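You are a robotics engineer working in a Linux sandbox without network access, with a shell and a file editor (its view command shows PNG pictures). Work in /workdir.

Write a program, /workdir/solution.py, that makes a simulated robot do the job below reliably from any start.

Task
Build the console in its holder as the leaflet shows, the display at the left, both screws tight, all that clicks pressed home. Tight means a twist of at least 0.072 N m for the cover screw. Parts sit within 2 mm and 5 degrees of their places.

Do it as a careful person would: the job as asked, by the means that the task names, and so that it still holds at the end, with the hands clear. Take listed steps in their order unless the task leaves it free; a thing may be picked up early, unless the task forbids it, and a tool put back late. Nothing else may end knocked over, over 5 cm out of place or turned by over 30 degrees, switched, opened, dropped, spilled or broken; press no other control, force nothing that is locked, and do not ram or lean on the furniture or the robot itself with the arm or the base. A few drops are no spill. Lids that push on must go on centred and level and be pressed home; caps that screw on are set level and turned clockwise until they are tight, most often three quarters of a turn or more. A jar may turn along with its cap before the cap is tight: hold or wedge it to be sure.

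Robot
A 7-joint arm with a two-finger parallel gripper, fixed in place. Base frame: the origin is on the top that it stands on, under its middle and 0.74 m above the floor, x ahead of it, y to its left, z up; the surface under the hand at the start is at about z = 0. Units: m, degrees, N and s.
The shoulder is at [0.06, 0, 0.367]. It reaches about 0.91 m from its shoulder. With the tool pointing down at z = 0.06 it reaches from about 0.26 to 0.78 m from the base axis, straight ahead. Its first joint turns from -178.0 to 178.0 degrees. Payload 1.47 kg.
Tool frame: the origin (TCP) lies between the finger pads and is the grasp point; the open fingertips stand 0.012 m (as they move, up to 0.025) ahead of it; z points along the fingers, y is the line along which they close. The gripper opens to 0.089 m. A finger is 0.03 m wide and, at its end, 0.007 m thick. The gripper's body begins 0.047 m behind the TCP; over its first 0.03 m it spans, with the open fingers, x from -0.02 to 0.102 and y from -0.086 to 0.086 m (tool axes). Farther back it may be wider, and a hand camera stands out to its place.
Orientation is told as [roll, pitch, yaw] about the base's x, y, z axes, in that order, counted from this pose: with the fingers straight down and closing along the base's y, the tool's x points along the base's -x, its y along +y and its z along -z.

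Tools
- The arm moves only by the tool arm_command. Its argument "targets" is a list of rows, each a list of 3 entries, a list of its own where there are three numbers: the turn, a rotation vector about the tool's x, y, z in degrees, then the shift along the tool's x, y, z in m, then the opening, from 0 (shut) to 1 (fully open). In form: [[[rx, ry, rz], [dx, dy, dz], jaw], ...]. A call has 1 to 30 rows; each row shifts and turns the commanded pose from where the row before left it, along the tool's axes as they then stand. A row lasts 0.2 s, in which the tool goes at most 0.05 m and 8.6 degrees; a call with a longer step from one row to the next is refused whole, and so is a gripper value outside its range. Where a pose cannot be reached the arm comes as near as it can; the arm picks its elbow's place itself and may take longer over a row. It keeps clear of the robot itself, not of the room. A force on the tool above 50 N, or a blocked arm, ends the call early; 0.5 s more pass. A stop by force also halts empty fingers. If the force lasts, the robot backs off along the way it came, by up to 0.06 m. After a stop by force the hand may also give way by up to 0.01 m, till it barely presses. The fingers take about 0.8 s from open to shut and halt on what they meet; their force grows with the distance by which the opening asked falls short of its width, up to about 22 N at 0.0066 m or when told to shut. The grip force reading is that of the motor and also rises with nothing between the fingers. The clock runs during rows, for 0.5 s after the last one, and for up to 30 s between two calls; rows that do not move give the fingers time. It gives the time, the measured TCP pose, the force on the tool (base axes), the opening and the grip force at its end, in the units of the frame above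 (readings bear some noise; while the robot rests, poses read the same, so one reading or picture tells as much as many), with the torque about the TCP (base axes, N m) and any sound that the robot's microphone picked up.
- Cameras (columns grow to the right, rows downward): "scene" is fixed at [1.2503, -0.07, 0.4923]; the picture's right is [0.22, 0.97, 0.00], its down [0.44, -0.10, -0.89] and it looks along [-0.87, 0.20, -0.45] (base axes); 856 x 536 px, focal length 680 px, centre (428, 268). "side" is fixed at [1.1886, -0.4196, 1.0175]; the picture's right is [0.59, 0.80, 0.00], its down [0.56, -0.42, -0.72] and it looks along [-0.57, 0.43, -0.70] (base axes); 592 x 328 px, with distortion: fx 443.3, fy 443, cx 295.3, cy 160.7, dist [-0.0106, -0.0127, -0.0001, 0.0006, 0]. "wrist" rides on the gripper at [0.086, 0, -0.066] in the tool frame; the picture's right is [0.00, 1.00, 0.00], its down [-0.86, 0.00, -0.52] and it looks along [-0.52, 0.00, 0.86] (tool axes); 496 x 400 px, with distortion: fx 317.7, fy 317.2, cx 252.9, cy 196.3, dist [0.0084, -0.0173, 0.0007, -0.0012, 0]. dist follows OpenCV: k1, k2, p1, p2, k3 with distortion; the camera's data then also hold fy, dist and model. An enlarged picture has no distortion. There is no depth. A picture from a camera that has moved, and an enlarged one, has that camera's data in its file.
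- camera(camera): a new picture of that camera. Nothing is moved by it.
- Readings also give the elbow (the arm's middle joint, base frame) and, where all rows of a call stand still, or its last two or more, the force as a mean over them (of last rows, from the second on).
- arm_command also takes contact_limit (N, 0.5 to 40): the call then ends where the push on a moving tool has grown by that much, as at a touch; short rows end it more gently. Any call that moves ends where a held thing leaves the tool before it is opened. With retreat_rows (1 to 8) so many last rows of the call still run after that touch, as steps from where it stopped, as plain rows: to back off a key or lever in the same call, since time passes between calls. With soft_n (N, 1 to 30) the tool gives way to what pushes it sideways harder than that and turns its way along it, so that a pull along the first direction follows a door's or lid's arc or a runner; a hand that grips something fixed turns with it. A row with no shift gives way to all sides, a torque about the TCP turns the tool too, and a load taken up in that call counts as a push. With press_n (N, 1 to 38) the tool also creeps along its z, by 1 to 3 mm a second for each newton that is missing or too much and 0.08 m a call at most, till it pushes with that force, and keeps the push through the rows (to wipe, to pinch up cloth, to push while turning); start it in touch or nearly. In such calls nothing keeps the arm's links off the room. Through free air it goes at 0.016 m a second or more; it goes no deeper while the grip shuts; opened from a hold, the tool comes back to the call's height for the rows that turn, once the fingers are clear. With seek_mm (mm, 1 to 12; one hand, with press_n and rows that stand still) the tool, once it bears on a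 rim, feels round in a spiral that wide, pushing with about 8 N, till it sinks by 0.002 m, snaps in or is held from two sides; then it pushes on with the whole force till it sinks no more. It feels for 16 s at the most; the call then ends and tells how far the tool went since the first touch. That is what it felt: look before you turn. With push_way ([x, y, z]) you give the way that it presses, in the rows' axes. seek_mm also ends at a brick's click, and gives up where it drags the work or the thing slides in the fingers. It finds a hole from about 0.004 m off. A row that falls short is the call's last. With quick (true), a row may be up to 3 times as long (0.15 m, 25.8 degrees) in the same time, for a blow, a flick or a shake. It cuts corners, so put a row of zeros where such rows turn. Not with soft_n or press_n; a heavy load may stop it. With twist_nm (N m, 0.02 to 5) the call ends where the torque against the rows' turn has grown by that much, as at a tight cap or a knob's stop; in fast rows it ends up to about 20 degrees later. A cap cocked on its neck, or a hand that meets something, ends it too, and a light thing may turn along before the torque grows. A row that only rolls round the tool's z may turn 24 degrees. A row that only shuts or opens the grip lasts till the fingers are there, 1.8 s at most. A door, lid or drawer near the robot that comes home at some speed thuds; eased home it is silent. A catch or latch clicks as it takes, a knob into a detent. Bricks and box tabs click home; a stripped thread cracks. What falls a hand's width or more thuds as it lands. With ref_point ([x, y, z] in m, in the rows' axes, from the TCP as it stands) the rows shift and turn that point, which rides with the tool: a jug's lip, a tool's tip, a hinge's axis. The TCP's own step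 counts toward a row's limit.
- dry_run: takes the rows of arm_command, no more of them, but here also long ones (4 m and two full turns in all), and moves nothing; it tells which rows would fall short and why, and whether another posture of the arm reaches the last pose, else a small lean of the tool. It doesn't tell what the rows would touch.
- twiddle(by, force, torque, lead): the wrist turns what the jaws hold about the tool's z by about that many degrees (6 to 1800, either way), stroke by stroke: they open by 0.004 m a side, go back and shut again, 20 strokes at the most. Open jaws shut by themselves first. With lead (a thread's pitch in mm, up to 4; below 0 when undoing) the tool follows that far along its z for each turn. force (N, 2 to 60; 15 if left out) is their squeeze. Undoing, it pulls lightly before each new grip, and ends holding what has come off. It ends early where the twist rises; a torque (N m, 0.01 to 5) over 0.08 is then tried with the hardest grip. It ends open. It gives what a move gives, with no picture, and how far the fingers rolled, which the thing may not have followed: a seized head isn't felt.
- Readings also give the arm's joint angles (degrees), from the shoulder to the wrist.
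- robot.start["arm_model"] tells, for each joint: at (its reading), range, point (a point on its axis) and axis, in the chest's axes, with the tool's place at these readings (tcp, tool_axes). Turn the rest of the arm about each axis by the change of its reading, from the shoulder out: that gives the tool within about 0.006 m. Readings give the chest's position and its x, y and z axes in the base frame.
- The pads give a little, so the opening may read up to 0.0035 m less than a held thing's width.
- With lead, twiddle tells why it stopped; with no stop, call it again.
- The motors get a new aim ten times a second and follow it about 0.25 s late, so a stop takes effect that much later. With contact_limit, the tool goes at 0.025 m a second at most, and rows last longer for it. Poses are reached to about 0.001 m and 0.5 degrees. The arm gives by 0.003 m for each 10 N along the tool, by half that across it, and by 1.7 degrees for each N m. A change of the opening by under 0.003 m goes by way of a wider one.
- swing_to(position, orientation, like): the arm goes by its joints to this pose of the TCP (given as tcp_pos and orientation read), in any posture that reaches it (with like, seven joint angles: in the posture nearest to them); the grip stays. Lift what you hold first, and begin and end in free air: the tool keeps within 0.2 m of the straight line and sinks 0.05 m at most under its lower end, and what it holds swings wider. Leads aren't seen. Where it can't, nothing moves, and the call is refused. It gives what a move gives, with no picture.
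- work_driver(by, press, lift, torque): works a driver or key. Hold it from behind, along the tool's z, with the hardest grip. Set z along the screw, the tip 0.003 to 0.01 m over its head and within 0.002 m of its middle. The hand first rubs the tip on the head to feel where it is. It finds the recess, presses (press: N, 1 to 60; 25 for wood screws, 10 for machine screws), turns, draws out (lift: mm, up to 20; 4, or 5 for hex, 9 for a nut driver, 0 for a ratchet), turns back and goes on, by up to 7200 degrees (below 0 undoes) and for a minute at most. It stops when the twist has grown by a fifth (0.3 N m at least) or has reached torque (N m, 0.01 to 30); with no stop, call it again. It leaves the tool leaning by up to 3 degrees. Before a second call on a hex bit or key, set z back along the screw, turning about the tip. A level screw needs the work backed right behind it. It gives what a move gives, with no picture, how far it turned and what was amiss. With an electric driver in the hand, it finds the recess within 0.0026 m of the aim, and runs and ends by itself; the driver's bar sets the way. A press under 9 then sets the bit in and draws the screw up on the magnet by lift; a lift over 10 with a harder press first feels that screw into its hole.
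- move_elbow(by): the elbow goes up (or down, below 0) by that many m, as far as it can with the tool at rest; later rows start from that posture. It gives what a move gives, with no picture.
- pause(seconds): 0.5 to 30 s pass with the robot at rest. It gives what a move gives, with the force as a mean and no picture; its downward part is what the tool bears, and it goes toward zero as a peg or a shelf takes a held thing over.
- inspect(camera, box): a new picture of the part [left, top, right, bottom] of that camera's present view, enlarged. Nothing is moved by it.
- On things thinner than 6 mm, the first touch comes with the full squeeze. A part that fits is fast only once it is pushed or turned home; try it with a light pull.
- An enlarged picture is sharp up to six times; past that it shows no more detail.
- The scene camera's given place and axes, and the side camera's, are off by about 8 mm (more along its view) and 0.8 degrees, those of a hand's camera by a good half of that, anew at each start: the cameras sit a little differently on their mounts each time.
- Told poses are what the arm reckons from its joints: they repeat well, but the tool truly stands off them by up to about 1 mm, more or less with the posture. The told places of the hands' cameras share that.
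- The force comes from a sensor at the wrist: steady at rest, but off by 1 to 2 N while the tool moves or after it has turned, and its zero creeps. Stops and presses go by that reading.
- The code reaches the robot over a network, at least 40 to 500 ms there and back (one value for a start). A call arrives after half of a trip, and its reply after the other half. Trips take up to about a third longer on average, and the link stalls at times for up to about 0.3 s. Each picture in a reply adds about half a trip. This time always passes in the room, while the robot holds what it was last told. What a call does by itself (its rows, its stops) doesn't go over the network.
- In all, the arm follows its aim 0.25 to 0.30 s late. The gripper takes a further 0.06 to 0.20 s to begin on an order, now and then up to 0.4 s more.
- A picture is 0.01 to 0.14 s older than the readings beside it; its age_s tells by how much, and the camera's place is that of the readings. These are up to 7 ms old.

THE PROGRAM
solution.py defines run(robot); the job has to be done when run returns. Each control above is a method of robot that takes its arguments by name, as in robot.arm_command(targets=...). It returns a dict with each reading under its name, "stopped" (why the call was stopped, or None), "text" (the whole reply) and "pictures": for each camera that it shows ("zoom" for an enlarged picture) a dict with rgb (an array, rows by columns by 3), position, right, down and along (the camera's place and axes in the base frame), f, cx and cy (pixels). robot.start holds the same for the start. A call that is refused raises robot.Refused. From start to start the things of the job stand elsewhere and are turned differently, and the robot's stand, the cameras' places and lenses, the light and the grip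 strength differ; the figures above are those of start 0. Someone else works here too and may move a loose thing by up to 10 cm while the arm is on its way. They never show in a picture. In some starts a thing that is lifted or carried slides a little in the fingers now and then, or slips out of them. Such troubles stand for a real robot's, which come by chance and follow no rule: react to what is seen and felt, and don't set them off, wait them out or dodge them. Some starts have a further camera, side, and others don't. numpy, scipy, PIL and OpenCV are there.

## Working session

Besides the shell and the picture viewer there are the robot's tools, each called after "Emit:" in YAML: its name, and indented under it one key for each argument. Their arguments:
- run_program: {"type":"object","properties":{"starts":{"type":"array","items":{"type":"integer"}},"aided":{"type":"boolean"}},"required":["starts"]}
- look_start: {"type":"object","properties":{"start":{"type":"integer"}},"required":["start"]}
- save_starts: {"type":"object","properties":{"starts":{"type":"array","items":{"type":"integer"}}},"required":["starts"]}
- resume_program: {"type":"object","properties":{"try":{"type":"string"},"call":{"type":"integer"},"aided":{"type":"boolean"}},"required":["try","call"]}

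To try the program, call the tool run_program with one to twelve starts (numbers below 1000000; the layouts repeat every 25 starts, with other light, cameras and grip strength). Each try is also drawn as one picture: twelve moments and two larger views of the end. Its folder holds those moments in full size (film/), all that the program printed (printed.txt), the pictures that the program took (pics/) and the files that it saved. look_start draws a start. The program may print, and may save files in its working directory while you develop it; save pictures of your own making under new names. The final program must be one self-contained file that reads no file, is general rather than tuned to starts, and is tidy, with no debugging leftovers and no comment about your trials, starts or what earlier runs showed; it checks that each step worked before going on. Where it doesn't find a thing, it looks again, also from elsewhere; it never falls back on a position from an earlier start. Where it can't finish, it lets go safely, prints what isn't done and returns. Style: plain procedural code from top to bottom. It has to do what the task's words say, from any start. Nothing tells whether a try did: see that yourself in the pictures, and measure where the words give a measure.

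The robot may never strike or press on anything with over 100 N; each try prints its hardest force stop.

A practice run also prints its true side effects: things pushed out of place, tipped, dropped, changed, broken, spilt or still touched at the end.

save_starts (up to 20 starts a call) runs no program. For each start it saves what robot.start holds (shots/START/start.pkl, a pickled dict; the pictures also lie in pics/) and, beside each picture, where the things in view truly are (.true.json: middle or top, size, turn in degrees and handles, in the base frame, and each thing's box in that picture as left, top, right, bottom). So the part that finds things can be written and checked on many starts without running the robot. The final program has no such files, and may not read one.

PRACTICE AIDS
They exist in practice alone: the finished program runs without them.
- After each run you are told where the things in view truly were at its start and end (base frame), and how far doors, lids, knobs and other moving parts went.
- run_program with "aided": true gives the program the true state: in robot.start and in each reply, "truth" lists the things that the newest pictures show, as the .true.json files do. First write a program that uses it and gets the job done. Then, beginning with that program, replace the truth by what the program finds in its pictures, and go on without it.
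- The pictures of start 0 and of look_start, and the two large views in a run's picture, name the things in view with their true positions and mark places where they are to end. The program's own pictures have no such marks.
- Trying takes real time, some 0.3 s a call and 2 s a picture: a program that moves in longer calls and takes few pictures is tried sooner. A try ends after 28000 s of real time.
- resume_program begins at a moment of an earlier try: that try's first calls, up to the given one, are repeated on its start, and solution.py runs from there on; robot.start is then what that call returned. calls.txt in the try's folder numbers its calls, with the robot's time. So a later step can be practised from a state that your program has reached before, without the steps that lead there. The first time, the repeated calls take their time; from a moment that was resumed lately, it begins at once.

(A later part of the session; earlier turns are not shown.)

```bash
cd /workdir && cat src/c_parts.py src/i_build.py
```

```text
# ---------------------------------------------------------------- the parts and the hand

def frame_walls(low, high, long, wide, thick):
    items = []
    for side in (-1, 1):
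        items += solid_box(side * (long - thick) / 2, 0, low, high, thick, wide)
        items += solid_box(0, side * (wide - thick) / 2, low, high, long, thick)
    return items


def holder_shape():
    items = rectangle(0, 0, 0, 270.9, 52.9) + rectangle(0, 0, 3.7, 270.9, 52.9) + rectangle(0, 0, 5.8, 274.9, 56.9)
    items += rectangle(0, 0, 0, 280.9, 62.9) + rectangle(0, 0, 5.8, 280.9, 62.9)
    return items + frame_walls(0, 3.7, 280.9, 62.9, 5) + frame_walls(0, 5.8, 280.9, 62.9, 3)


def shell_shape():
    items = rectangle(0, 0, 0, 270, 52) + rectangle(0, 0, 11.7, 270, 52) + rectangle(0, 0, 13.2, 264, 46)
    items += solid_box(0, 0, 0, 3, 270, 52) + frame_walls(0, 11.7, 270, 52, 3) + frame_walls(0, 13.2, 267, 49, 1.5)
    for x in (-124, 124):
        items += block(x, 0, 3, 25.5, 12, 24, 1) + circle(x, 0, 25.5, 3.1, 20)
    for x in (-108, -28, -11, 82):
        items += rectangle(x, 0, 6, 7.8, 38, 1) + post(x, 13, 6, 11, 2) + circle(x, 13, 13, 1.1, 12)
    return items + circle(102, 0, 8, 8.6, 48) + circle(102, 0, 8, 7.35, 48)


def board_shape(long, *holes):
    items = rectangle(0, 0, 1.6, long, 40) + rectangle(0, 0, 0, long, 40) + solid_box(0, 0, 0, 1.6, long, 40)
    return items + sum((circle(x, 13, 1.6, 2.55, 20) for x in holes), [])


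def key_board_shape():
    items = board_shape(104, -47, 46) + block(32, 0, 1.6, 13, 13.9, 13.9) + post(32, 0, 13, 31.7, 3, 12)
    for x in (-36, -15, 6):
        items += block(x, 0, 1.6, 7.9, 11.8, 11.8) + post(x, 0, 7.9, 12.5, 2.55, 5) + circle(x, 0, 7.9, 2.55, 16)
    return items + circle(32, 0, 33.2, 1.8, 12)


def cover_shape():
    items = block(0, 0, 0, 20, 276.6, 58.6) + rectangle(-68, 0, 20, 66, 27.8) + circle(68, 0, 20, 4.5, 24)
    for x in (0, 21, 42):
        items += circle(x, 0, 20, 7.85)
    items += circle(-124, 0, 20, 3.1, 24) + circle(124, 0, 20, 3.1, 24) + solid_round(101, 0, 20, 25, 11.95)
    return items + circle(101, 0, 20, 11.95, 48) + circle(101, 0, 25, 11.95, 48) + circle(101, 0, 25, 10.25, 48)


def turned_shape(radius, shoulder, *rings):
    """A round part: a cylinder up to its shoulder, and further rings as (radius, height)."""
    items = post(0, 0, 0, shoulder, radius, 12) + circle(0, 0, 0, radius, 40) + circle(0, 0, shoulder, radius, 40)
    return items + sum((circle(0, 0, z, r, int(8 + 3 * r)) + solid_round(0, 0, 0, z, r) for r, z in rings), [])


def screw_shape():
    items = post(0, 0, 0.5, 13.3, 2.5, 12) + circle(0, 0, 0.5, 2.5, 20) + post(0, 0, 13.3, 16.5, 4.5, 3)
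    return items + sum((circle(0, 0, z, r) for r, z in ((4.5, 13.3), (4.5, 16.5), (3.64, 17.5), (2.86, 17.5))), [])


def window_shape():
    return block(0, 0, 3.2, 9.9, 71.4, 33.6) + rectangle(0, 0, 0, 64.4, 26.6)


def leaflet_shape():
    """The leaflet's edges and ruling; its frame lies in the middle of its foot."""
    items = rectangle(0, 151, 0, 420, 302, 6)
    for y in (9, 94, 179, 264):
        items += line((-200, y, 0), (200, y, 0), 14)
    for x, low in ((-100, 9), (0, 94), (100, 94)):
        items += line((x, low, 0), (x, 264, 0), 14)
    return placed(items, shift(z=2) @ turn(x=60))


def driver_shape():
    """The screwdriver, standing on its tip."""
    items = post(0, 0, 5, 16, 3, 10) + post(0, 0, 16, 103.3, 3, 24) + circle(0, 0, 16, 3, 16)
    for low, high, radius in ((109, 114, 13.2), (120, 127, 12.3), (148, 164, 15.9), (164, 196, 16.1)):
        items += post(0, 0, low, high, radius, (high - low) * 2 // 3)
    items += solid_round(0, 0, 104, 205, 11) + circle(0, 0, 103.3, 3, 12)
    return items + circle(0, 0, 127.9, 12.3, 48) + circle(0, 0, 189.5, 16.1, 48)


def tip_reach(opening):
    """How far the fingertips stand ahead of the TCP; the fingers swing on arcs."""
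    return np.sqrt(55 ** 2 - (opening / 2 - 9) ** 2) - 29.2


def finger_solids(opening):
    tip, items = tip_reach(opening), []
    for side in (-1, 1):
        items += solid_box(0, side * (opening / 2 + 3.5), tip - 45, tip, 33, 7.6)
        items += solid_box(0, side * (opening / 2 + 10), tip - 45, tip - 10, 19, 7)
        items += solid_box(0, side * (opening / 2 + 26), -60, tip - 37, 46, 48)
    return items


def open_fingers_shape():
    items = []
    for side in (-1, 1):
        items += line((16, side * 51.19, 8), (16, side * 51.19, 0), 0.7)
        items += line((15.3, side * 47.2, 11.75), (15.3, side * 50.4, 11.75), 0.3)
        items += line((11, side * 44.45, 12.5), (-11, side * 44.45, 12.5), 1)
        items += line((-14.93, side * 44.45, 7), (-14.93, side * 44.45, -15), 1)
        items += line((9, side * 57.39, -1), (9, side * 57.39, -18), 1)
    return items


STAND = (solid_box(-16, 43, 68, 100, 308, 346) + solid_round(0, 0, 0, 68, 113) + solid_round(60, 0, 100, 112, 64)
         + solid_round(60, 0, 100, 300, 50) + solid_round(60, 0, 280, 460, 95) + solid_round(-110, 160, 100, 1200, 45))
HOLDER = holder_shape()
HOLDER_FLOOR = 8.0
HOLDER_BULK = solid_box(0, 0, -HOLDER_FLOOR, 2, 308, 83) + solid_box(0, 0, 0, 6, 281, 63)
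LEAFLET = leaflet_shape()
LEAFLET_BULK = placed(solid_box(0, 151, -40, 2, 420, 306), turn(x=60)) + solid_box(0, 97, 0, 6, 420, 194) + solid_box(
    0, 165, 0, 200, 420, 60)
WALL = [("solid", np.array([[0.0, -1.0, 0.0]]), np.array([-195.0]))]
DRIVER_TIP = shift(101, 0, 3.4) @ turn(y=-85.8)


def part(shape, size, colour, period, seat, *grips):
    """size: the box round it. period: the turn after which it is the same again (0: it is round).

    seat: its place in the shell. A grip: its place along x, the turn of the hand (None: any), its width,
    and the height of the fingertips. The first grip is the one to fit it with; the others serve to move it.
    """
    return dict(shape=shape, size=size, colour=colour, period=period, seat=seat, grips=grips)


def button(colour, x):
    shape = turned_shape(7, 17.6, (6.2, 19.8), (4, 20.7))
    return part(shape, (14, 14, 21), colour, 0, (x, 0, 15), (0, None, 14, 8), (0, None, 14, 13))


def toppled(name, radius, lean=90.0, lift=0.0):
    """A part as it lies on its side. The rim of its foot, of this radius, is at the low end of x and so far off the table."""
    wide, _, high = PARTS[name]["size"]
    lying = shift(-high / 2, 0, lift) @ turn(y=lean) @ shift(-radius) @ turn(z=90)
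    return part(placed(PARTS[name]["shape"], lying), (high, wide, wide), PARTS[name]["colour"], 360, None,
                (0, 0, wide, 2), (0, 90, high - 0.5, 2))


PARTS = {
    "cover": part(cover_shape(), (277, 59, 25), "grey", 360, (0, 0, 9), *[(x, 0, 58.6, 6) for x in (0, -35, 35, -70, 70)]),
    "shell": part(shell_shape(), (270, 52, 26), "grey", 360, (0, 0, 0), (0, 0, 52, 7),
                  *[(x, 0, 52, 2) for x in (0, -35, 35, -70, 70)], (0, 0, 52, 8.2)),
    "driver": part(placed(driver_shape(), DRIVER_TIP), (214, 33, 32), "handle", 360, None,
                   (-52, 0, 32, 8), (22, 0, 6, 2), (40, 0, 6, 2)),
    "screw block": part(block(0, 0, 0, 14, 60, 24), (60, 24, 14), "blue", 180, None),
    "display board": part(board_shape(90, -40, 40) + block(0, 0, 1.6, 16.6, 59.8, 23.8), (90, 40, 17), "green", 360,
                          (-68, 0, 6), (0, 0, 24, 8), (0, 90, 60, 6), (0, 0, 24, 10.5)),
    "key board": part(key_board_shape(), (104, 40, 33), "green", 360, (36, 0, 6), (-4.5, 0, 12, 3), (32, None, 6, 17)),
    "safety tag": part(turned_shape(9, 7.4) + block(0, 0, 7.4, 23, 18.2, 5.8), (19, 19, 23), "red", 180,
                       (101, 0, 29.5), (0, 0, 6, 10), (0, 90, 18, 10), (0, None, 18, 1.5)),
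    "red button": button("red", 42),
    "yellow button": button("yellow", 21),
    "green button": button("green", 0),
    "knob": part(turned_shape(11.7, 14.8, (11.2, 15.6)), (24, 24, 16), "grey", 0, (68, 0, 29.5), (0, None, 23.5, 6)),
    "beeper": part(turned_shape(6.5, 15.1, (1.2, 15.8)), (13, 13, 16), "dark", 0, (102, 0, 3), (0, None, 13, 9), (0, None, 13, 12)),
    "left screw": part(screw_shape(), (9, 9, 18), "busy", 0, (-124, 0, 19.8), (0, None, 9, 13)),
    "right screw": part(screw_shape(), (9, 9, 18), "busy", 0, (124, 0, 19.8), (0, None, 9, 13)),
    "window": part(window_shape(), (72, 34, 10), "hazy", 180, (-68, 0, 25.5), (0, 0, 34, 4.2), (0, 90, 71.5, 3)),
}
THINGS = list(PARTS)
SCREWS = ["left screw", "right screw"]
PARTS.update({"toppled " + name: toppled(name, *manner) for name, *manner in (
    ("green button", 7), ("yellow button", 7), ("red button", 7), ("beeper", 6.5), ("knob", 11.7),
    ("left screw", 2.5, 81), ("right screw", 2.5, 81), ("safety tag", 9, 111, 2.7))})
ROUGH_SHAPES = [PARTS[name]["shape"] for name in PARTS
                if name.endswith(("knob", "tag", "driver", "toppled left screw", "toppled right screw"))]

# ---------------------------------------------------------------- fitting the parts

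# For each part: what it goes onto, from how high, the push in newtons, whether it clicks, and
# how far along the console the hand keeps from its middle to stay clear of its neighbours.
FITTING = {
    "shell": ("holder", 22, 12, False, 0),
    "display board": ("shell", 24, 12, False, 0),
    "key board": ("shell", 24, 12, False, 0),
    "beeper": ("shell", 28, 10, True, -4),
    "green button": ("key board", 26, 13, True, 0),
    "yellow button": ("key board", 26, 13, True, 0),
    "red button": ("key board", 26, 13, True, 0),
    "cover": ("shell", 40, 12, False, 0),
    "left screw": ("cover", 22, 4, False, 0),
    "right screw": ("cover", 22, 4, False, 9),
    "window": ("cover", 22, 12, True, 0),
    "knob": ("cover", 22, 12, True, 0),
    "safety tag": ("cover", 22, 12, True, 0),
}
NUDGES = [(0, 0), (0, 0), (0.7, 0), (-0.7, 0), (0, 0.6), (0, -0.6)]


def base_of(rig, name):
    """What a part goes onto. Once the cover is screwed to the shell, the two go into the holder as one."""
    return "holder" if name == "cover" and any(rig["strokes"].values()) else FITTING[name][0]


def seat_of(rig, name):
    base = base_of(rig, name)
    if base == "holder":
        return rig["holder"] @ shift(*PARTS[name]["seat"])
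    return rig["poses"][base] @ shift(*np.subtract(PARTS[name]["seat"], PARTS[base]["seat"]))


def fitting_grips(rig, name):
    """The grips with which a part can be put in its seat, each with its width and handicap.

    They are upright, but for those on a screw: that needs no push, and would not stand safely if it were set down.
    """
    place, _, width, height = PARTS[name]["grips"][0]
    seat, grips = seat_of(rig, name), []
    for yaw in (0, 180):
        grip = grip_pose(place + FITTING[name][4], yaw, width, height)
        if roll_of(seat @ grip) < 165 and gaps_to([(STAND, np.eye(4))], HAND_BODY, [seat @ grip])[0] > 15:
            grips.append((grip, width, (roll_of(seat @ grip) / 140) ** 3))
    manners = [(height - 0.5, lean) for lean in LEANS[1:]] + [(height + 1.8, -17, False)]
    for manner in manners if name in SCREWS else ():
        options = [(shift(z=1.5) @ seat, grip_pose(0, yaw, width, *manner), width, 0) for yaw in range(0, 360, 15)]
        grips += [(grip, width, 0.3) for _, grip, _ in islice(workable(rig, name, options), 1)]
    return grips


def built_shapes(rig, *skipped):
    return [(HOLDER, rig["holder"])] + [(PARTS[name]["shape"], rig["poses"][name]) for name in rig["built"] if name not in skipped]


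def measure_built(rig, name, view, near, hiders=()):
    """Measures the holder or a fitted part anew, as the hand camera sees it from here."""
    places, shape = (rig, HOLDER) if name == "holder" else (rig["poses"], PARTS[name]["shape"])
    others = built_shapes(rig, name)[name == "holder":] + list(hiders)
    pose, share = refine(shape, places[name], [view], (0.7, 0.7, 0.01, 0.01, 0.01, 0.05), near, 1.0, others)
    if 0 < share < 0.8:
        moved = search(shape, [places[name]], [view], (3, 3, 0), near, others, grain=0.3)[0]
        moved, better = refine(shape, moved, [view], (0.7, 0.7, 0.01, 0.01, 0.01, 0.05), near, 0.7, others)
        pose, share = (moved, better) if better > share + 0.08 else (pose, share)
    if share > FITS:
        places[name] = pose


def offer(rig, name, nudge):
    """Lines the held part up over its seat and pushes it in. Gives how far it stands proud, and whether it clicked."""
    height, wanted = FITTING[name][1:3]
    size, seat = PARTS[name]["size"], seat_of(rig, name)
    view = look(rig, np.r_[corners(size, seat, 12), corners(size, shift(z=height) @ seat, 3)])
    check_grip(rig, view)
    measure_built(rig, base_of(rig, name), view, seat, [(PARTS[name]["shape"], rig["tool"] @ rig["held"])])
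    goal = seat_of(rig, name) @ shift(*nudge) @ inverse(rig["held"])
    move(rig, [shift(z=height - 4) @ goal], settle=1)
    reached, clicked = push(rig, shift(z=-5) @ goal, wanted)
    return reached - goal[2, 3], clicked


def press_home(rig, name):
    """Presses on a part's top with the shut fingers; tells whether it is home."""
    top = seat_of(rig, name) @ shift(z=PARTS[name]["size"][2] + tip_reach(0))
    goal = min((top @ turn(z=yaw) @ DOWN for yaw in (90, -90)), key=roll_of)
    set_fingers(rig, 0)
    if not travel(rig, shift(z=12) @ goal):
        return False
    reached, clicked = push(rig, shift(z=-5) @ goal, 22)
    move(rig, [shift(z=STAND_OFF) @ goal], step=15.0)
    return clicked or abs(reached - goal[2, 3]) < 1.0


def sits_level(rig, name, views, least):
    """Measures a part in these views; tells whether so much of its outline shows it level in its seat."""
    seat, (shape, size, period) = seat_of(rig, name), (PARTS[name][key] for key in ("shape", "size", "period"))
    swivel, top = 1 if period else 0.01, shift(z=size[2])
    play, proud = (2.6, 4.5) if FITTING[name][3] or name in SCREWS else (2.0, 1.8)
    guesses = [search(shape, [shift(z=lift) @ seat], views, (2.5, 2.5, 0.7), seat, grain=0.3)[0] for lift in (-0.7, 0.7, 2, 3.5)]
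    pose, share = max((refine(shape, guess, views, (1, 1, 2, 0.01, 0.01, swivel)) for guess in guesses + [seat]),
                      key=lambda fit: fit[1])
    askew, better = refine(shape, pose, views, (1, 1, 2, 3, 3, swivel), pose @ top, 2.0)
    if better > share + 0.08:
        pose, share = askew, better
    rig["poses"][name], offset = pose, ((pose - seat) @ top)[:3, 3]
    return share > least and length(offset[:2]) < play and -2.5 < offset[2] < proud and np.ptp(corners(size, pose)[::2, 2]) < 2.2


def looks_seated(rig, name, least):
    """Looks at the part under the hand from two sides; tells whether it is in its seat."""
    views = [close_view(rig, name, seat_of(rig, name), 8)]
    for aside in asides(rig, rig["aim"])[:1]:
        move(rig, [aside])
        views.append(close_view(rig, name, seat_of(rig, name), 8))
    return sits_level(rig, name, views, least)


def put_in(rig, name):
    """Puts the held part in its seat; tells whether it sits there."""
    _, height, _, clicks, _ = FITTING[name]
    if not carry(rig, shift(z=height) @ seat_of(rig, name)):
        return False
    for nudge in NUDGES:
        proud, clicked = offer(rig, name, nudge)
        if clicked or proud < (2.5 if clicks or name in SCREWS else 1.0):
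            release(rig, shift(z=0 if clicks else proud) @ seat_of(rig, name), 5)
            return clicked or (press_home(rig, name) if clicks else looks_seated(rig, name, FITS - 0.1))
        above = shift(z=height) @ seat_of(rig, name) @ inverse(rig["held"])
        move(rig, [above], step=8.0)
        if not still_held(rig):
            return False
        swing(rig, above)
    put_aside(rig)
    return False


def put_aside(rig):
    """Sets the held part down on a free spot of the table."""
    name, pose = rig["holding"], rig["tool"] @ rig["held"]
    goals = [spot @ turn(z=yaw_of(pose) - bearing_of(pose)) for spot in free_spots(rig, name, pose)]
    goals = [goal for goal in goals if gaps_to(obstacles(rig, name)[1:], part_points(name), [goal]).min() > 10]
    options = [(goal, inverse(rig["held"]), rig["width"], 0.1 * rank) for rank, goal in enumerate(goals[:20])]
    set_down(rig, next(workable(rig, name, options), [rig["poses"][name]])[0])


def try_to_take(rig, name, grips):
    """Takes a part with one of the wanted grips; tells whether it did.

    If the part lies too far or too close for them, it is only moved to a free spot.
    """
    options = ways_to_take(name, rig["poses"][name], grips)
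    option = next(workable(rig, name, options, EASY if grips[0][0] is FROM_BEHIND else np.inf), None)
    if option is None:
        relocate(rig, name, grips)
    return option is not None and take(rig, name, *option)


def stand_up(rig, name):
    """Takes a toppled part with its foot sticking out, and sets it down on the foot's rim so that it rocks upright."""
    long, wide, _ = PARTS[name]["size"]
    grip = upright(2 - long / 2, 0, 4.9, 180) @ DOWN @ turn(y=-8) @ shift(16, 0, -tip_reach(wide))
    options = [(spot @ turn(z=yaw) @ turn(y=-74) @ shift(long / 2), grip, wide, 0.02 * rank)
               for rank, spot in enumerate(free_spots(rig, name, rig["poses"][name])[:40]) for yaw in (0, 40, -40, 80, -80)]
    for goal, _, _ in islice(workable(rig, name, options), 1):
        if try_to_take(rig, name, [(grip, wide, 0)]) and set_down(rig, goal):
            forget(rig, name)


def fetch(rig, name, grips):
    """Gets a part into the hand with one of the wanted grips, wherever and however it lies."""
    for _ in range(10):
        form = locate(rig, name)
        if form != name:
            stand_up(rig, form)
        elif try_to_take(rig, name, grips):
            return
    raise RuntimeError(f"the {name} could not be picked up")


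def lies_in_seat(rig, name):
    """Takes the empty hand over a part's seat, and tells whether the part lies in it."""
    above = [seat_of(rig, name) @ upright(0, 0, PARTS[name]["size"][2] + 65, yaw) @ DOWN for yaw in (0, 180)]
    rise(rig)
    set_fingers(rig, 60)
    return travel(rig, min(above, key=roll_of)) and looks_seated(rig, name, FITS + 0.1)


def fell_into_seat(rig, name):
    """Tells whether a part that left the hand over its seat lies in it, and presses it home if it clicks."""
    seat, known = seat_of(rig, name), name in rig["poses"]
    if length((rig["poses" if known else "last seen"][name] - seat)[:2, 3]) > 15:
        return False
    rig["poses"].setdefault(name, seat)
    if lies_in_seat(rig, name) and (not FITTING[name][3] or press_home(rig, name)):
        return True
    forget(rig, name)
    return False


def fit_part(rig, name):
    for _ in range(5):
        fetch(rig, name, fitting_grips(rig, name))
        if put_in(rig, name) or fell_into_seat(rig, name):
            rig["built"].append(name)
            return
    raise RuntimeError(f"the {name} would not go into its seat")
```

```bash
cd /workdir && cat src/h_grip.py && grep -h -i "pop" runs/*/trace.txt | head -8; grep -n -i -B6 -A6 "pop" runs/044_start100/trace.txt | cut -c1-220 | head -40
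```

```text
# ---------------------------------------------------------------- taking things and setting them down

LEANS = (0, 15, -15, 24, -24, 32, -32, 40, 48, 56)
FINGER_ROOM = 9.0
EASY = 1.6


def room_for(rig, tool, points, things):
    """The gap that the hand keeps at this pose and on its last stretch there; below 0 if it does not fit."""
    if not in_reach(tool, 5) or not in_reach(tool @ shift(z=-STAND_OFF), 2):
        return -1.0
    near = [thing for thing in things[2:] if length(thing[1][:2, 3] - tool[:2, 3]) < 400 or thing[0] is WALL]
    stretch = [shift(z=lift) @ tool @ shift(z=-back) for lift in (0, LEAST_LIFT) for back in (0, 12, 28, STAND_OFF)]
    for poses in ([tool], stretch):
        gaps = gaps_to(things[:2] + near, points, poses)
        room = min(gaps[1] / 2 - 2, gaps[2:].min() - 1.5) if gaps[0] > 0.4 else -1.0
        if room < 0:
            break
    return room


def effort(rig, tool, points, things):
    """The strain on the arm as it comes down to this pose; infinite if it cannot, or has failed to before."""
    if any(length(to_six(inverse(tool) @ other)) < 12 for other in rig["dead ends"]):
        return np.inf
    finals = clear_postures(rig, tool)
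    way = finals and way_up(tool @ shift(z=-STAND_OFF), points, things)
    trails = [follow(rig, angles, [tool] + way) for angles in finals] if way else []
    return min((max(map(strain, trail)) for trail in trails if trail), default=np.inf)


def awkwardness(tool, room):
    return (roll_of(tool) / 140) ** 3 + tilt_of(tool @ DOWN) / 30 + 3 / (min(room, 10) + 1) + (not in_reach(tool, 15))


def workable(rig, name, options, limit=np.inf):
    """Of these (part's pose, grip, width, handicap), those that the hand can take, the easiest first."""
    things, rated = obstacles(rig, name), []
    hands = {width: hand_points(width + FINGER_ROOM) for width in {option[2] for option in options}}
    for pose, grip, width, handicap in options:
        room = room_for(rig, pose @ grip, hands[width], things)
        if room > 0:
            rated.append((handicap + awkwardness(pose @ grip, room), pose, grip, width))
    for _, pose, grip, width in sorted(rated, key=lambda entry: entry[0]):
        if effort(rig, pose @ grip, hands[width], things) < limit:
            yield pose, grip, width


def ways_to_take(name, pose, grips):
    """These grips on a part, from each side from which it is the same."""
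    return [(pose @ turn(z=spin), *grip) for grip in grips for spin in range(0, 360, PARTS[name]["period"] or 15)]


def moving_grips(name, pose):
    """All grips that serve to move a part, upright or leaning."""
    options, own = [], [(bulk(name), np.eye(4))]
    for rank, (place, hand_turn, width, height) in enumerate(PARTS[name]["grips"]):
        for yaw in range(0, 360, 15) if hand_turn is None else (hand_turn, hand_turn + 180):
            grips = [grip_pose(place, yaw, width, height, lean) for lean in LEANS]
            options += [(pose, grip, width, 0.4 * rank) for grip in grips if gaps_to(own, HAND_BODY, [grip])[0] > 2]
    return options


def grip_pose(place, yaw, width, height, lean=0.0, low=True):
    """The tool's pose in a part's frame. A leaning hand takes the part with the low or the high corners of its fingers."""
    inset = min(12.0, (1.2 + width / 12) / max(np.tan(np.radians(abs(lean))), 1e-6)) if low else 3.0
    side = 1 if (lean >= 0) == low else -1
    corner = upright(place, 0, height + 3, yaw) @ DOWN @ shift(-side * inset)
    return corner @ turn(y=lean) @ shift(side * 12, 0, 3 - tip_reach(width))


def free_spots(rig, name, near):
    """Places on the table with nothing close by, within easy reach; the handiest first."""
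    things, spots = obstacles(rig, name)[1:], []
    for bearing in range(-90, 97, 6):
        for distance in range(290, 651, 45):
            spot = upright(*SHOULDER[:2], 0, bearing) @ shift(distance)
            if cv2.pointPolygonTest(rig["table"], tuple(spot[:2, 3]), True) > 45:
                room, from_wall = (gaps_to(some, [(0, 0, 3)], [spot]).min() for some in (things, [rig["fixtures"]["wall"]]))
                cost = 0.3 * length((spot - near)[:2, 3]) + abs(distance - 470) - 3 * min(room, 90) - min(from_wall, 300)
                spots += [(cost, spot)] * int(room > 36)
    return [spot for _, spot in sorted(spots, key=lambda entry: entry[0])]


def resting_places(rig, name, grips):
    """Poses on the table in which a part lies free and can be taken with one of the wanted grips."""
    pose, things, size = rig["poses"][name], obstacles(rig, name)[1:], PARTS[name]["size"]
    for spot in free_spots(rig, name, pose)[:30]:
        for yaw in (0, 30, -30, 60, -60, 90, -90, 135, -135, 180):
            goal = spot @ turn(z=yaw_of(pose) - bearing_of(pose) + yaw)
            on_table = all(cv2.pointPolygonTest(rig["table"], tuple(point[:2]), True) > 25 for point in corners(size, goal))
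            if on_table and gaps_to(things, part_points(name), [goal]).min() > 18:
                if next(workable(rig, name, ways_to_take(name, goal, grips), EASY), None):
                    yield goal


def plan_move(rig, name, goals):
    """A grip on the part where it lies, and the first of the goals at which that grip can set it down; or None."""
    grips = list(islice(workable(rig, name, moving_grips(name, rig["poses"][name])), 10))
    for goal in goals if grips else ():
        for pose, grip, width in grips:
            if next(workable(rig, name, [(goal, grip, width, 0)]), None):
                return (pose, grip, width), goal
    return None


def forget(rig, name):
    rig["last seen"][name.removeprefix("toppled ")] = rig["poses"].pop(name)


def close_view(rig, name, pose, margin):
    view = look(rig, corners(PARTS[name]["size"], pose, margin))
    view["hiders"] += shapes_near(rig, name, pose)
    return view


def asides(rig, tool):
    """Poses near this one from which the camera sees the same spot from another side."""
    points, things, seeds = hand_points(rig["width"]), obstacles(rig), postures(rig, tool)[:1]
    poses = [tool @ shift(x, 0, -25) for x in (-60, 50)]
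    return [pose for pose in poses if in_reach(pose, 8) and any(posture(rig, pose, seed) is not None for seed in seeds)
            and gaps_to(things, points, between(tool, [pose], 20)).min() > 8]


def apart(name, first, second):
    """How far a part's corners are, at the most, from one of these poses to the other."""
    return length(corners(PARTS[name]["size"], first) - corners(PARTS[name]["size"], second)).max()


def close_fit(name, pose, views):
    """Fits a part to close views: where it is expected, or else where the last view shows it better."""
    shape, size, period = (PARTS[name][key] for key in ("shape", "size", "period"))
    askew = 3 if tilt_of(pose) > 0.5 else 0.01
    spread = 3, 3, 1 + askew, askew, askew, 3 if period else 0.01
    matched = match(name, either_way(name, pose), views[-1], (12, 12), 90 if size[0] < 30 else 6)[0]
    expected, elsewhere = refine(shape, pose, views, spread, reach=2.0), refine(shape, matched, views, spread, reach=1.2)
    found, share = elsewhere if elsewhere[1] > expected[1] + 0.03 * (apart(name, elsewhere[0], pose) > 7) else expected
    return found, min(share, refine(shape, found, views[-1:], spread)[1] + 0.08)


def approach(rig, name, pose, grip):
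    """Brings the hand before a part and measures it from two sides. Gives its pose, or None if it is not as expected."""
    before = pose @ grip @ shift(z=-STAND_OFF)
    if not any(travel(rig, tool, pose @ grip) for tool in asides(rig, before) + [before]):
        rig["dead ends"].append(pose @ grip)
        return None
    views = [close_view(rig, name, pose, 14)]
    found, share = close_fit(name, pose, views)
    if share > FITS - 0.1 and apart(name, found, pose) < 7:
        move(rig, [before, found @ grip @ shift(z=-30)])
        views.append(close_view(rig, name, found, 4))
        found, share = close_fit(name, found, views)
        if share > FITS + 0.05 and apart(name, found, pose) < 9:
            return found
    rig["poses"][name] = found if share > FITS + 0.05 else pose
    if share <= FITS + 0.05:
        rig["misses"].append((PARTS[name]["size"], pose))
        forget(rig, name)
    return None


def take(rig, name, pose, grip, width):
    """Picks a part up; tells whether the hand holds it."""
    rise(rig)
    set_fingers(rig, width + FINGER_ROOM)
    found = approach(rig, name, pose, grip)
    if found is None:
        return False
    rig["poses"][name] = shift(z=pose[2, 3] - found[2, 3]) @ found
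    goal = shift(z=np.clip(found[2, 3] - pose[2, 3], -0.5, 1)) @ rig["poses"][name] @ grip
    move(rig, [goal @ shift(z=-27)], settle=0)
    touch(rig, goal)
    if length((rig["tool"] - goal)[:3, 3]) < 3:
        set_fingers(rig, 0)
        if -(7 if name == "driver" and width > 10 else 3) < rig["width"] - width < 2.5:
            swivel = 1 if PARTS[name]["period"] else 0.01
            view = close_view(rig, name, found, 3)
            found = refine(PARTS[name]["shape"], found, [view], (1, 1, 0.01, 0.1, 0.1, swivel))[0]
            rig.update(holding=name, held=inverse(rig["tool"]) @ found, grip_width=rig["width"])
            rig["homes"].setdefault(name, upright(*found[:2, 3], 0, yaw_of(found)))
            return True
        set_fingers(rig, width + FINGER_ROOM)
    move(rig, [goal @ shift(z=-STAND_OFF)], step=15.0)
    forget(rig, name)
    return False


def still_held(rig):
    """Whether the fingers still have the part; if not, it has to be looked for."""
    if rig["holding"] and rig["width"] < rig["grip_width"] - 3:
        rig["poses"][rig["holding"]] = rig["tool"] @ rig["held"]
        forget(rig, rig["holding"])
        rig["holding"] = None
    return rig["holding"] is not None


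def check_grip(rig, view):
    """Measures how the part now sits between the fingers, in case it has slid."""
    shape, tool = PARTS[rig["holding"]]["shape"], rig["tool"]
    pads = tool @ shift(z=tip_reach(rig["width"]) - 5)
    pose, share = refine(shape, tool @ rig["held"], [view], (0.2, 0.5, 0.2, 0.3, 0.4, 0.5), pads)
    if share < 0.8:
        tilts = np.arange(-16, 17) * min(1.5, 100 / PARTS[rig["holding"]]["size"][0])
        slid = search(shape, [pads @ turn(y=tilt) @ inverse(pads) @ pose for tilt in tilts], [view], (9, 0, 7), pads)[0]
        slid, better = refine(shape, slid, [view], (2, 0.5, 2, 0.3, 3, 0.5), pads)
        pose = slid if better > max(FITS, share + 0.12) else pose
    rig["held"] = inverse(tool) @ pose


def release(rig, pose, room=FINGER_ROOM):
    """Opens the fingers and draws them back from the part, which now has this pose."""
    rig["poses"][rig["holding"]] = pose
    rig["holding"], away = None, rig["aim"] @ shift(z=-STAND_OFF)
    set_fingers(rig, rig["width"] + room)
    if move(rig, [away], step=15.0, settle=1):
        swing(rig, away)


def lower(rig, goal):
    """Lowers what the hand holds in small steps till the table bears it."""
    move(rig, [shift(z=3) @ goal], step=5.0)
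    tare = force(rig)[2]
    for height in np.arange(1.8, -3, -0.6):
        move(rig, [shift(z=height) @ goal], settle=1)
        if force(rig)[2] > tare + 0.6:
            break


def relocate(rig, name, grips):
    """Moves a part to where it can be taken with one of the grips. If the hand has no room, it moves a neighbour away."""
    loose = [other for other in rig["poses"] if other not in rig["built"] and other != name and PARTS[other]["grips"]]
    gaps = gaps_to([(bulk(other), rig["poses"][other]) for other in loose], part_points(name), [rig["poses"][name]])
    for mover in [name] + [other for gap, other in sorted(zip(gaps, loose)) if gap < 50]:
        wanted = grips if mover == name else [option[1:] for option in moving_grips(mover, None)[:1]]
        plan = plan_move(rig, mover, resting_places(rig, mover, wanted))
        if plan:
            if take(rig, mover, *plan[0]):
                set_down(rig, plan[1])
            return
    raise RuntimeError(f"the hand has no room to move the {name}")


def carry(rig, goal):
    """Takes the held part to a pose; tells whether it is still held."""
    for _ in range(3):
        arrived = travel(rig, goal @ inverse(rig["held"]))
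        if not still_held(rig) or arrived:
            return still_held(rig)
    raise RuntimeError(f"the arm found no way to carry the {rig['holding']}")


def set_down(rig, goal):
    if not carry(rig, shift(z=18) @ goal):
        return False
    check_grip(rig, close_view(rig, rig["holding"], rig["tool"] @ rig["held"], 8))
    lower(rig, goal @ inverse(rig["held"]))
    release(rig, goal)
    return True


 803 1075.5       !heard: pop
670- 795 1065.2       refine cover [153] 0.89 [-0.22, -0.1, -0.0, -0.0, -0.0, -0.05]
671- 796 1066.5       push  <401.2 99.1 57.5 y-0.1 t0.5> 12
672- 797 1068.9         heard: snap
673- 802 1074.3       push -> (62.5 True) F[0.4 0.4 0.4] w34.0
674- 802 1074.3     offer -> (-0.0104 True)
675- 802 1074.3     release  <401.6 99.4 31.8 y0.1 t0.0> 5
676: 803 1075.5       !heard: pop
677- 804 1077.2     release -> None F[-0.1  0.   0. ] w38.9
678- 804 1077.2   put_in -> True
679- 804 1077.2 fit_part -> None
680- 804 1077.2 fit_part  knob
681- 804 1077.2   fetch  knob ((<0.0 -0.0 31.7 y-0.0 t0.0> 23.5 0.000582))
682- 804 1077.2     take  knob <762.1 80.1 0.0 y-0.0 t0.0> <0.0 -0.0 31.7 y-0.0 t0.0> 23.5
```

```bash
cd /workdir && cat dev/d7.py; cat dev/v2.py; grep -n "measure_driver" -r dev/*.py | cut -c1-200
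```

```text
import sys; AA=sys.argv[1:]; sys.argv=['x']
exec(open('/workdir/dev/v2.py').read())
out=[]
for d in sorted(sum([glob.glob(f'/workdir/runs/{a}*') for a in AA],[])):
    run=d.split('/')[-1]
    V=logof(run,'measure_d')
    prev=None
    for a,b in zip(V[::2],V[1::2]):
        out.append((run,[{k:v[k] for k in('rgb','f','centre','pose','tool','width','i','tag')} for v in(a,b)],a['fits'][-1][1]))
    T=[l for l in open(d+'/trace.txt') if 'measure_driver' in l and '->' in l]
    print(run,len(V)//2,len(T),end='; ')
    for k,l in enumerate(T[::-1]):
        if k<len(V)//2: out[-1-k]+=(np.array(l.split('[')[-1].strip(']\n').split(),float),)
pickle.dump(out,open('/tmp/drv.pkl','wb'))
import sys,pickle,glob,re,time
sys.path.insert(0,'/workdir/dev')
exec(open('/workdir/dev/vis.py').read())
for f in sorted(glob.glob('/workdir/src/*.py')): exec(open(f).read())
def logof(run,pat='.'):
    out=[]
    for i,l in enumerate(pickle.load(open(sorted(glob.glob(f'/workdir/runs/{run}')or glob.glob(f'/workdir/runs/{run}*'))[-1]+'/log.pkl','rb'))):
        if re.search(pat,f"{i}:{l['tag']}"):
            rgb=cv2.imdecode(l['png'],1); out.append(dict(l,i=i,rgb=rgb,light=rgb.astype(np.float32),hiders=[(finger_solids(l['width']),l['tool'])] if 'mount' in l else []))
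    return out
def shape_of(n): return n if not isinstance(n,str) else PARTS[n]['shape'] if n in PARTS else HOLDER
if __name__=='__main__' and sys.argv[0].endswith('v2.py'):
    V=logof(sys.argv[1],sys.argv[2]); a=sys.argv[3:]+[None]*3; cols=int(a[0] or 4); sc=float(a[1] or 1)
    ims=[overlay(v,[] if a[2] else [(shape_of(n),T) for n,T in v['fits']],max(1,int(sc)),.7) for v in V]
    if any('mount' in v for v in V): ims=[i if 'mount' in v else cv2.resize(i[:,96:760],(496*max(1,int(sc)),400*max(1,int(sc))),interpolation=cv2.INTER_AREA) for i,v in zip(ims,V)]
    save(ims,cols,min(sc,1),labels=[f"{v['i']}:{v['tag']}" for v in V]); print(len(V))
dev/d3.py:30:def measure_driver(rig,s): return True
dev/d7.py:10:    T=[l for l in open(d+'/trace.txt') if 'measure_driver' in l and '->' in l]
dev/h1.py:32:        if 'measure_driver' not in STACK: say('refine',n if isinstance(n,str) else '',[v.get('n') for v in views],'%.2f'%r[1],to_six(inverse(pose)@r[0]).round(2).tolist())
dev/h1.py:60:traced('measure_driver',lambda rig:str(driver_tip(rig)))
dev/tq.py:8:        m=re.search(r'measure_driver .*\[(.*)\]',l)
```

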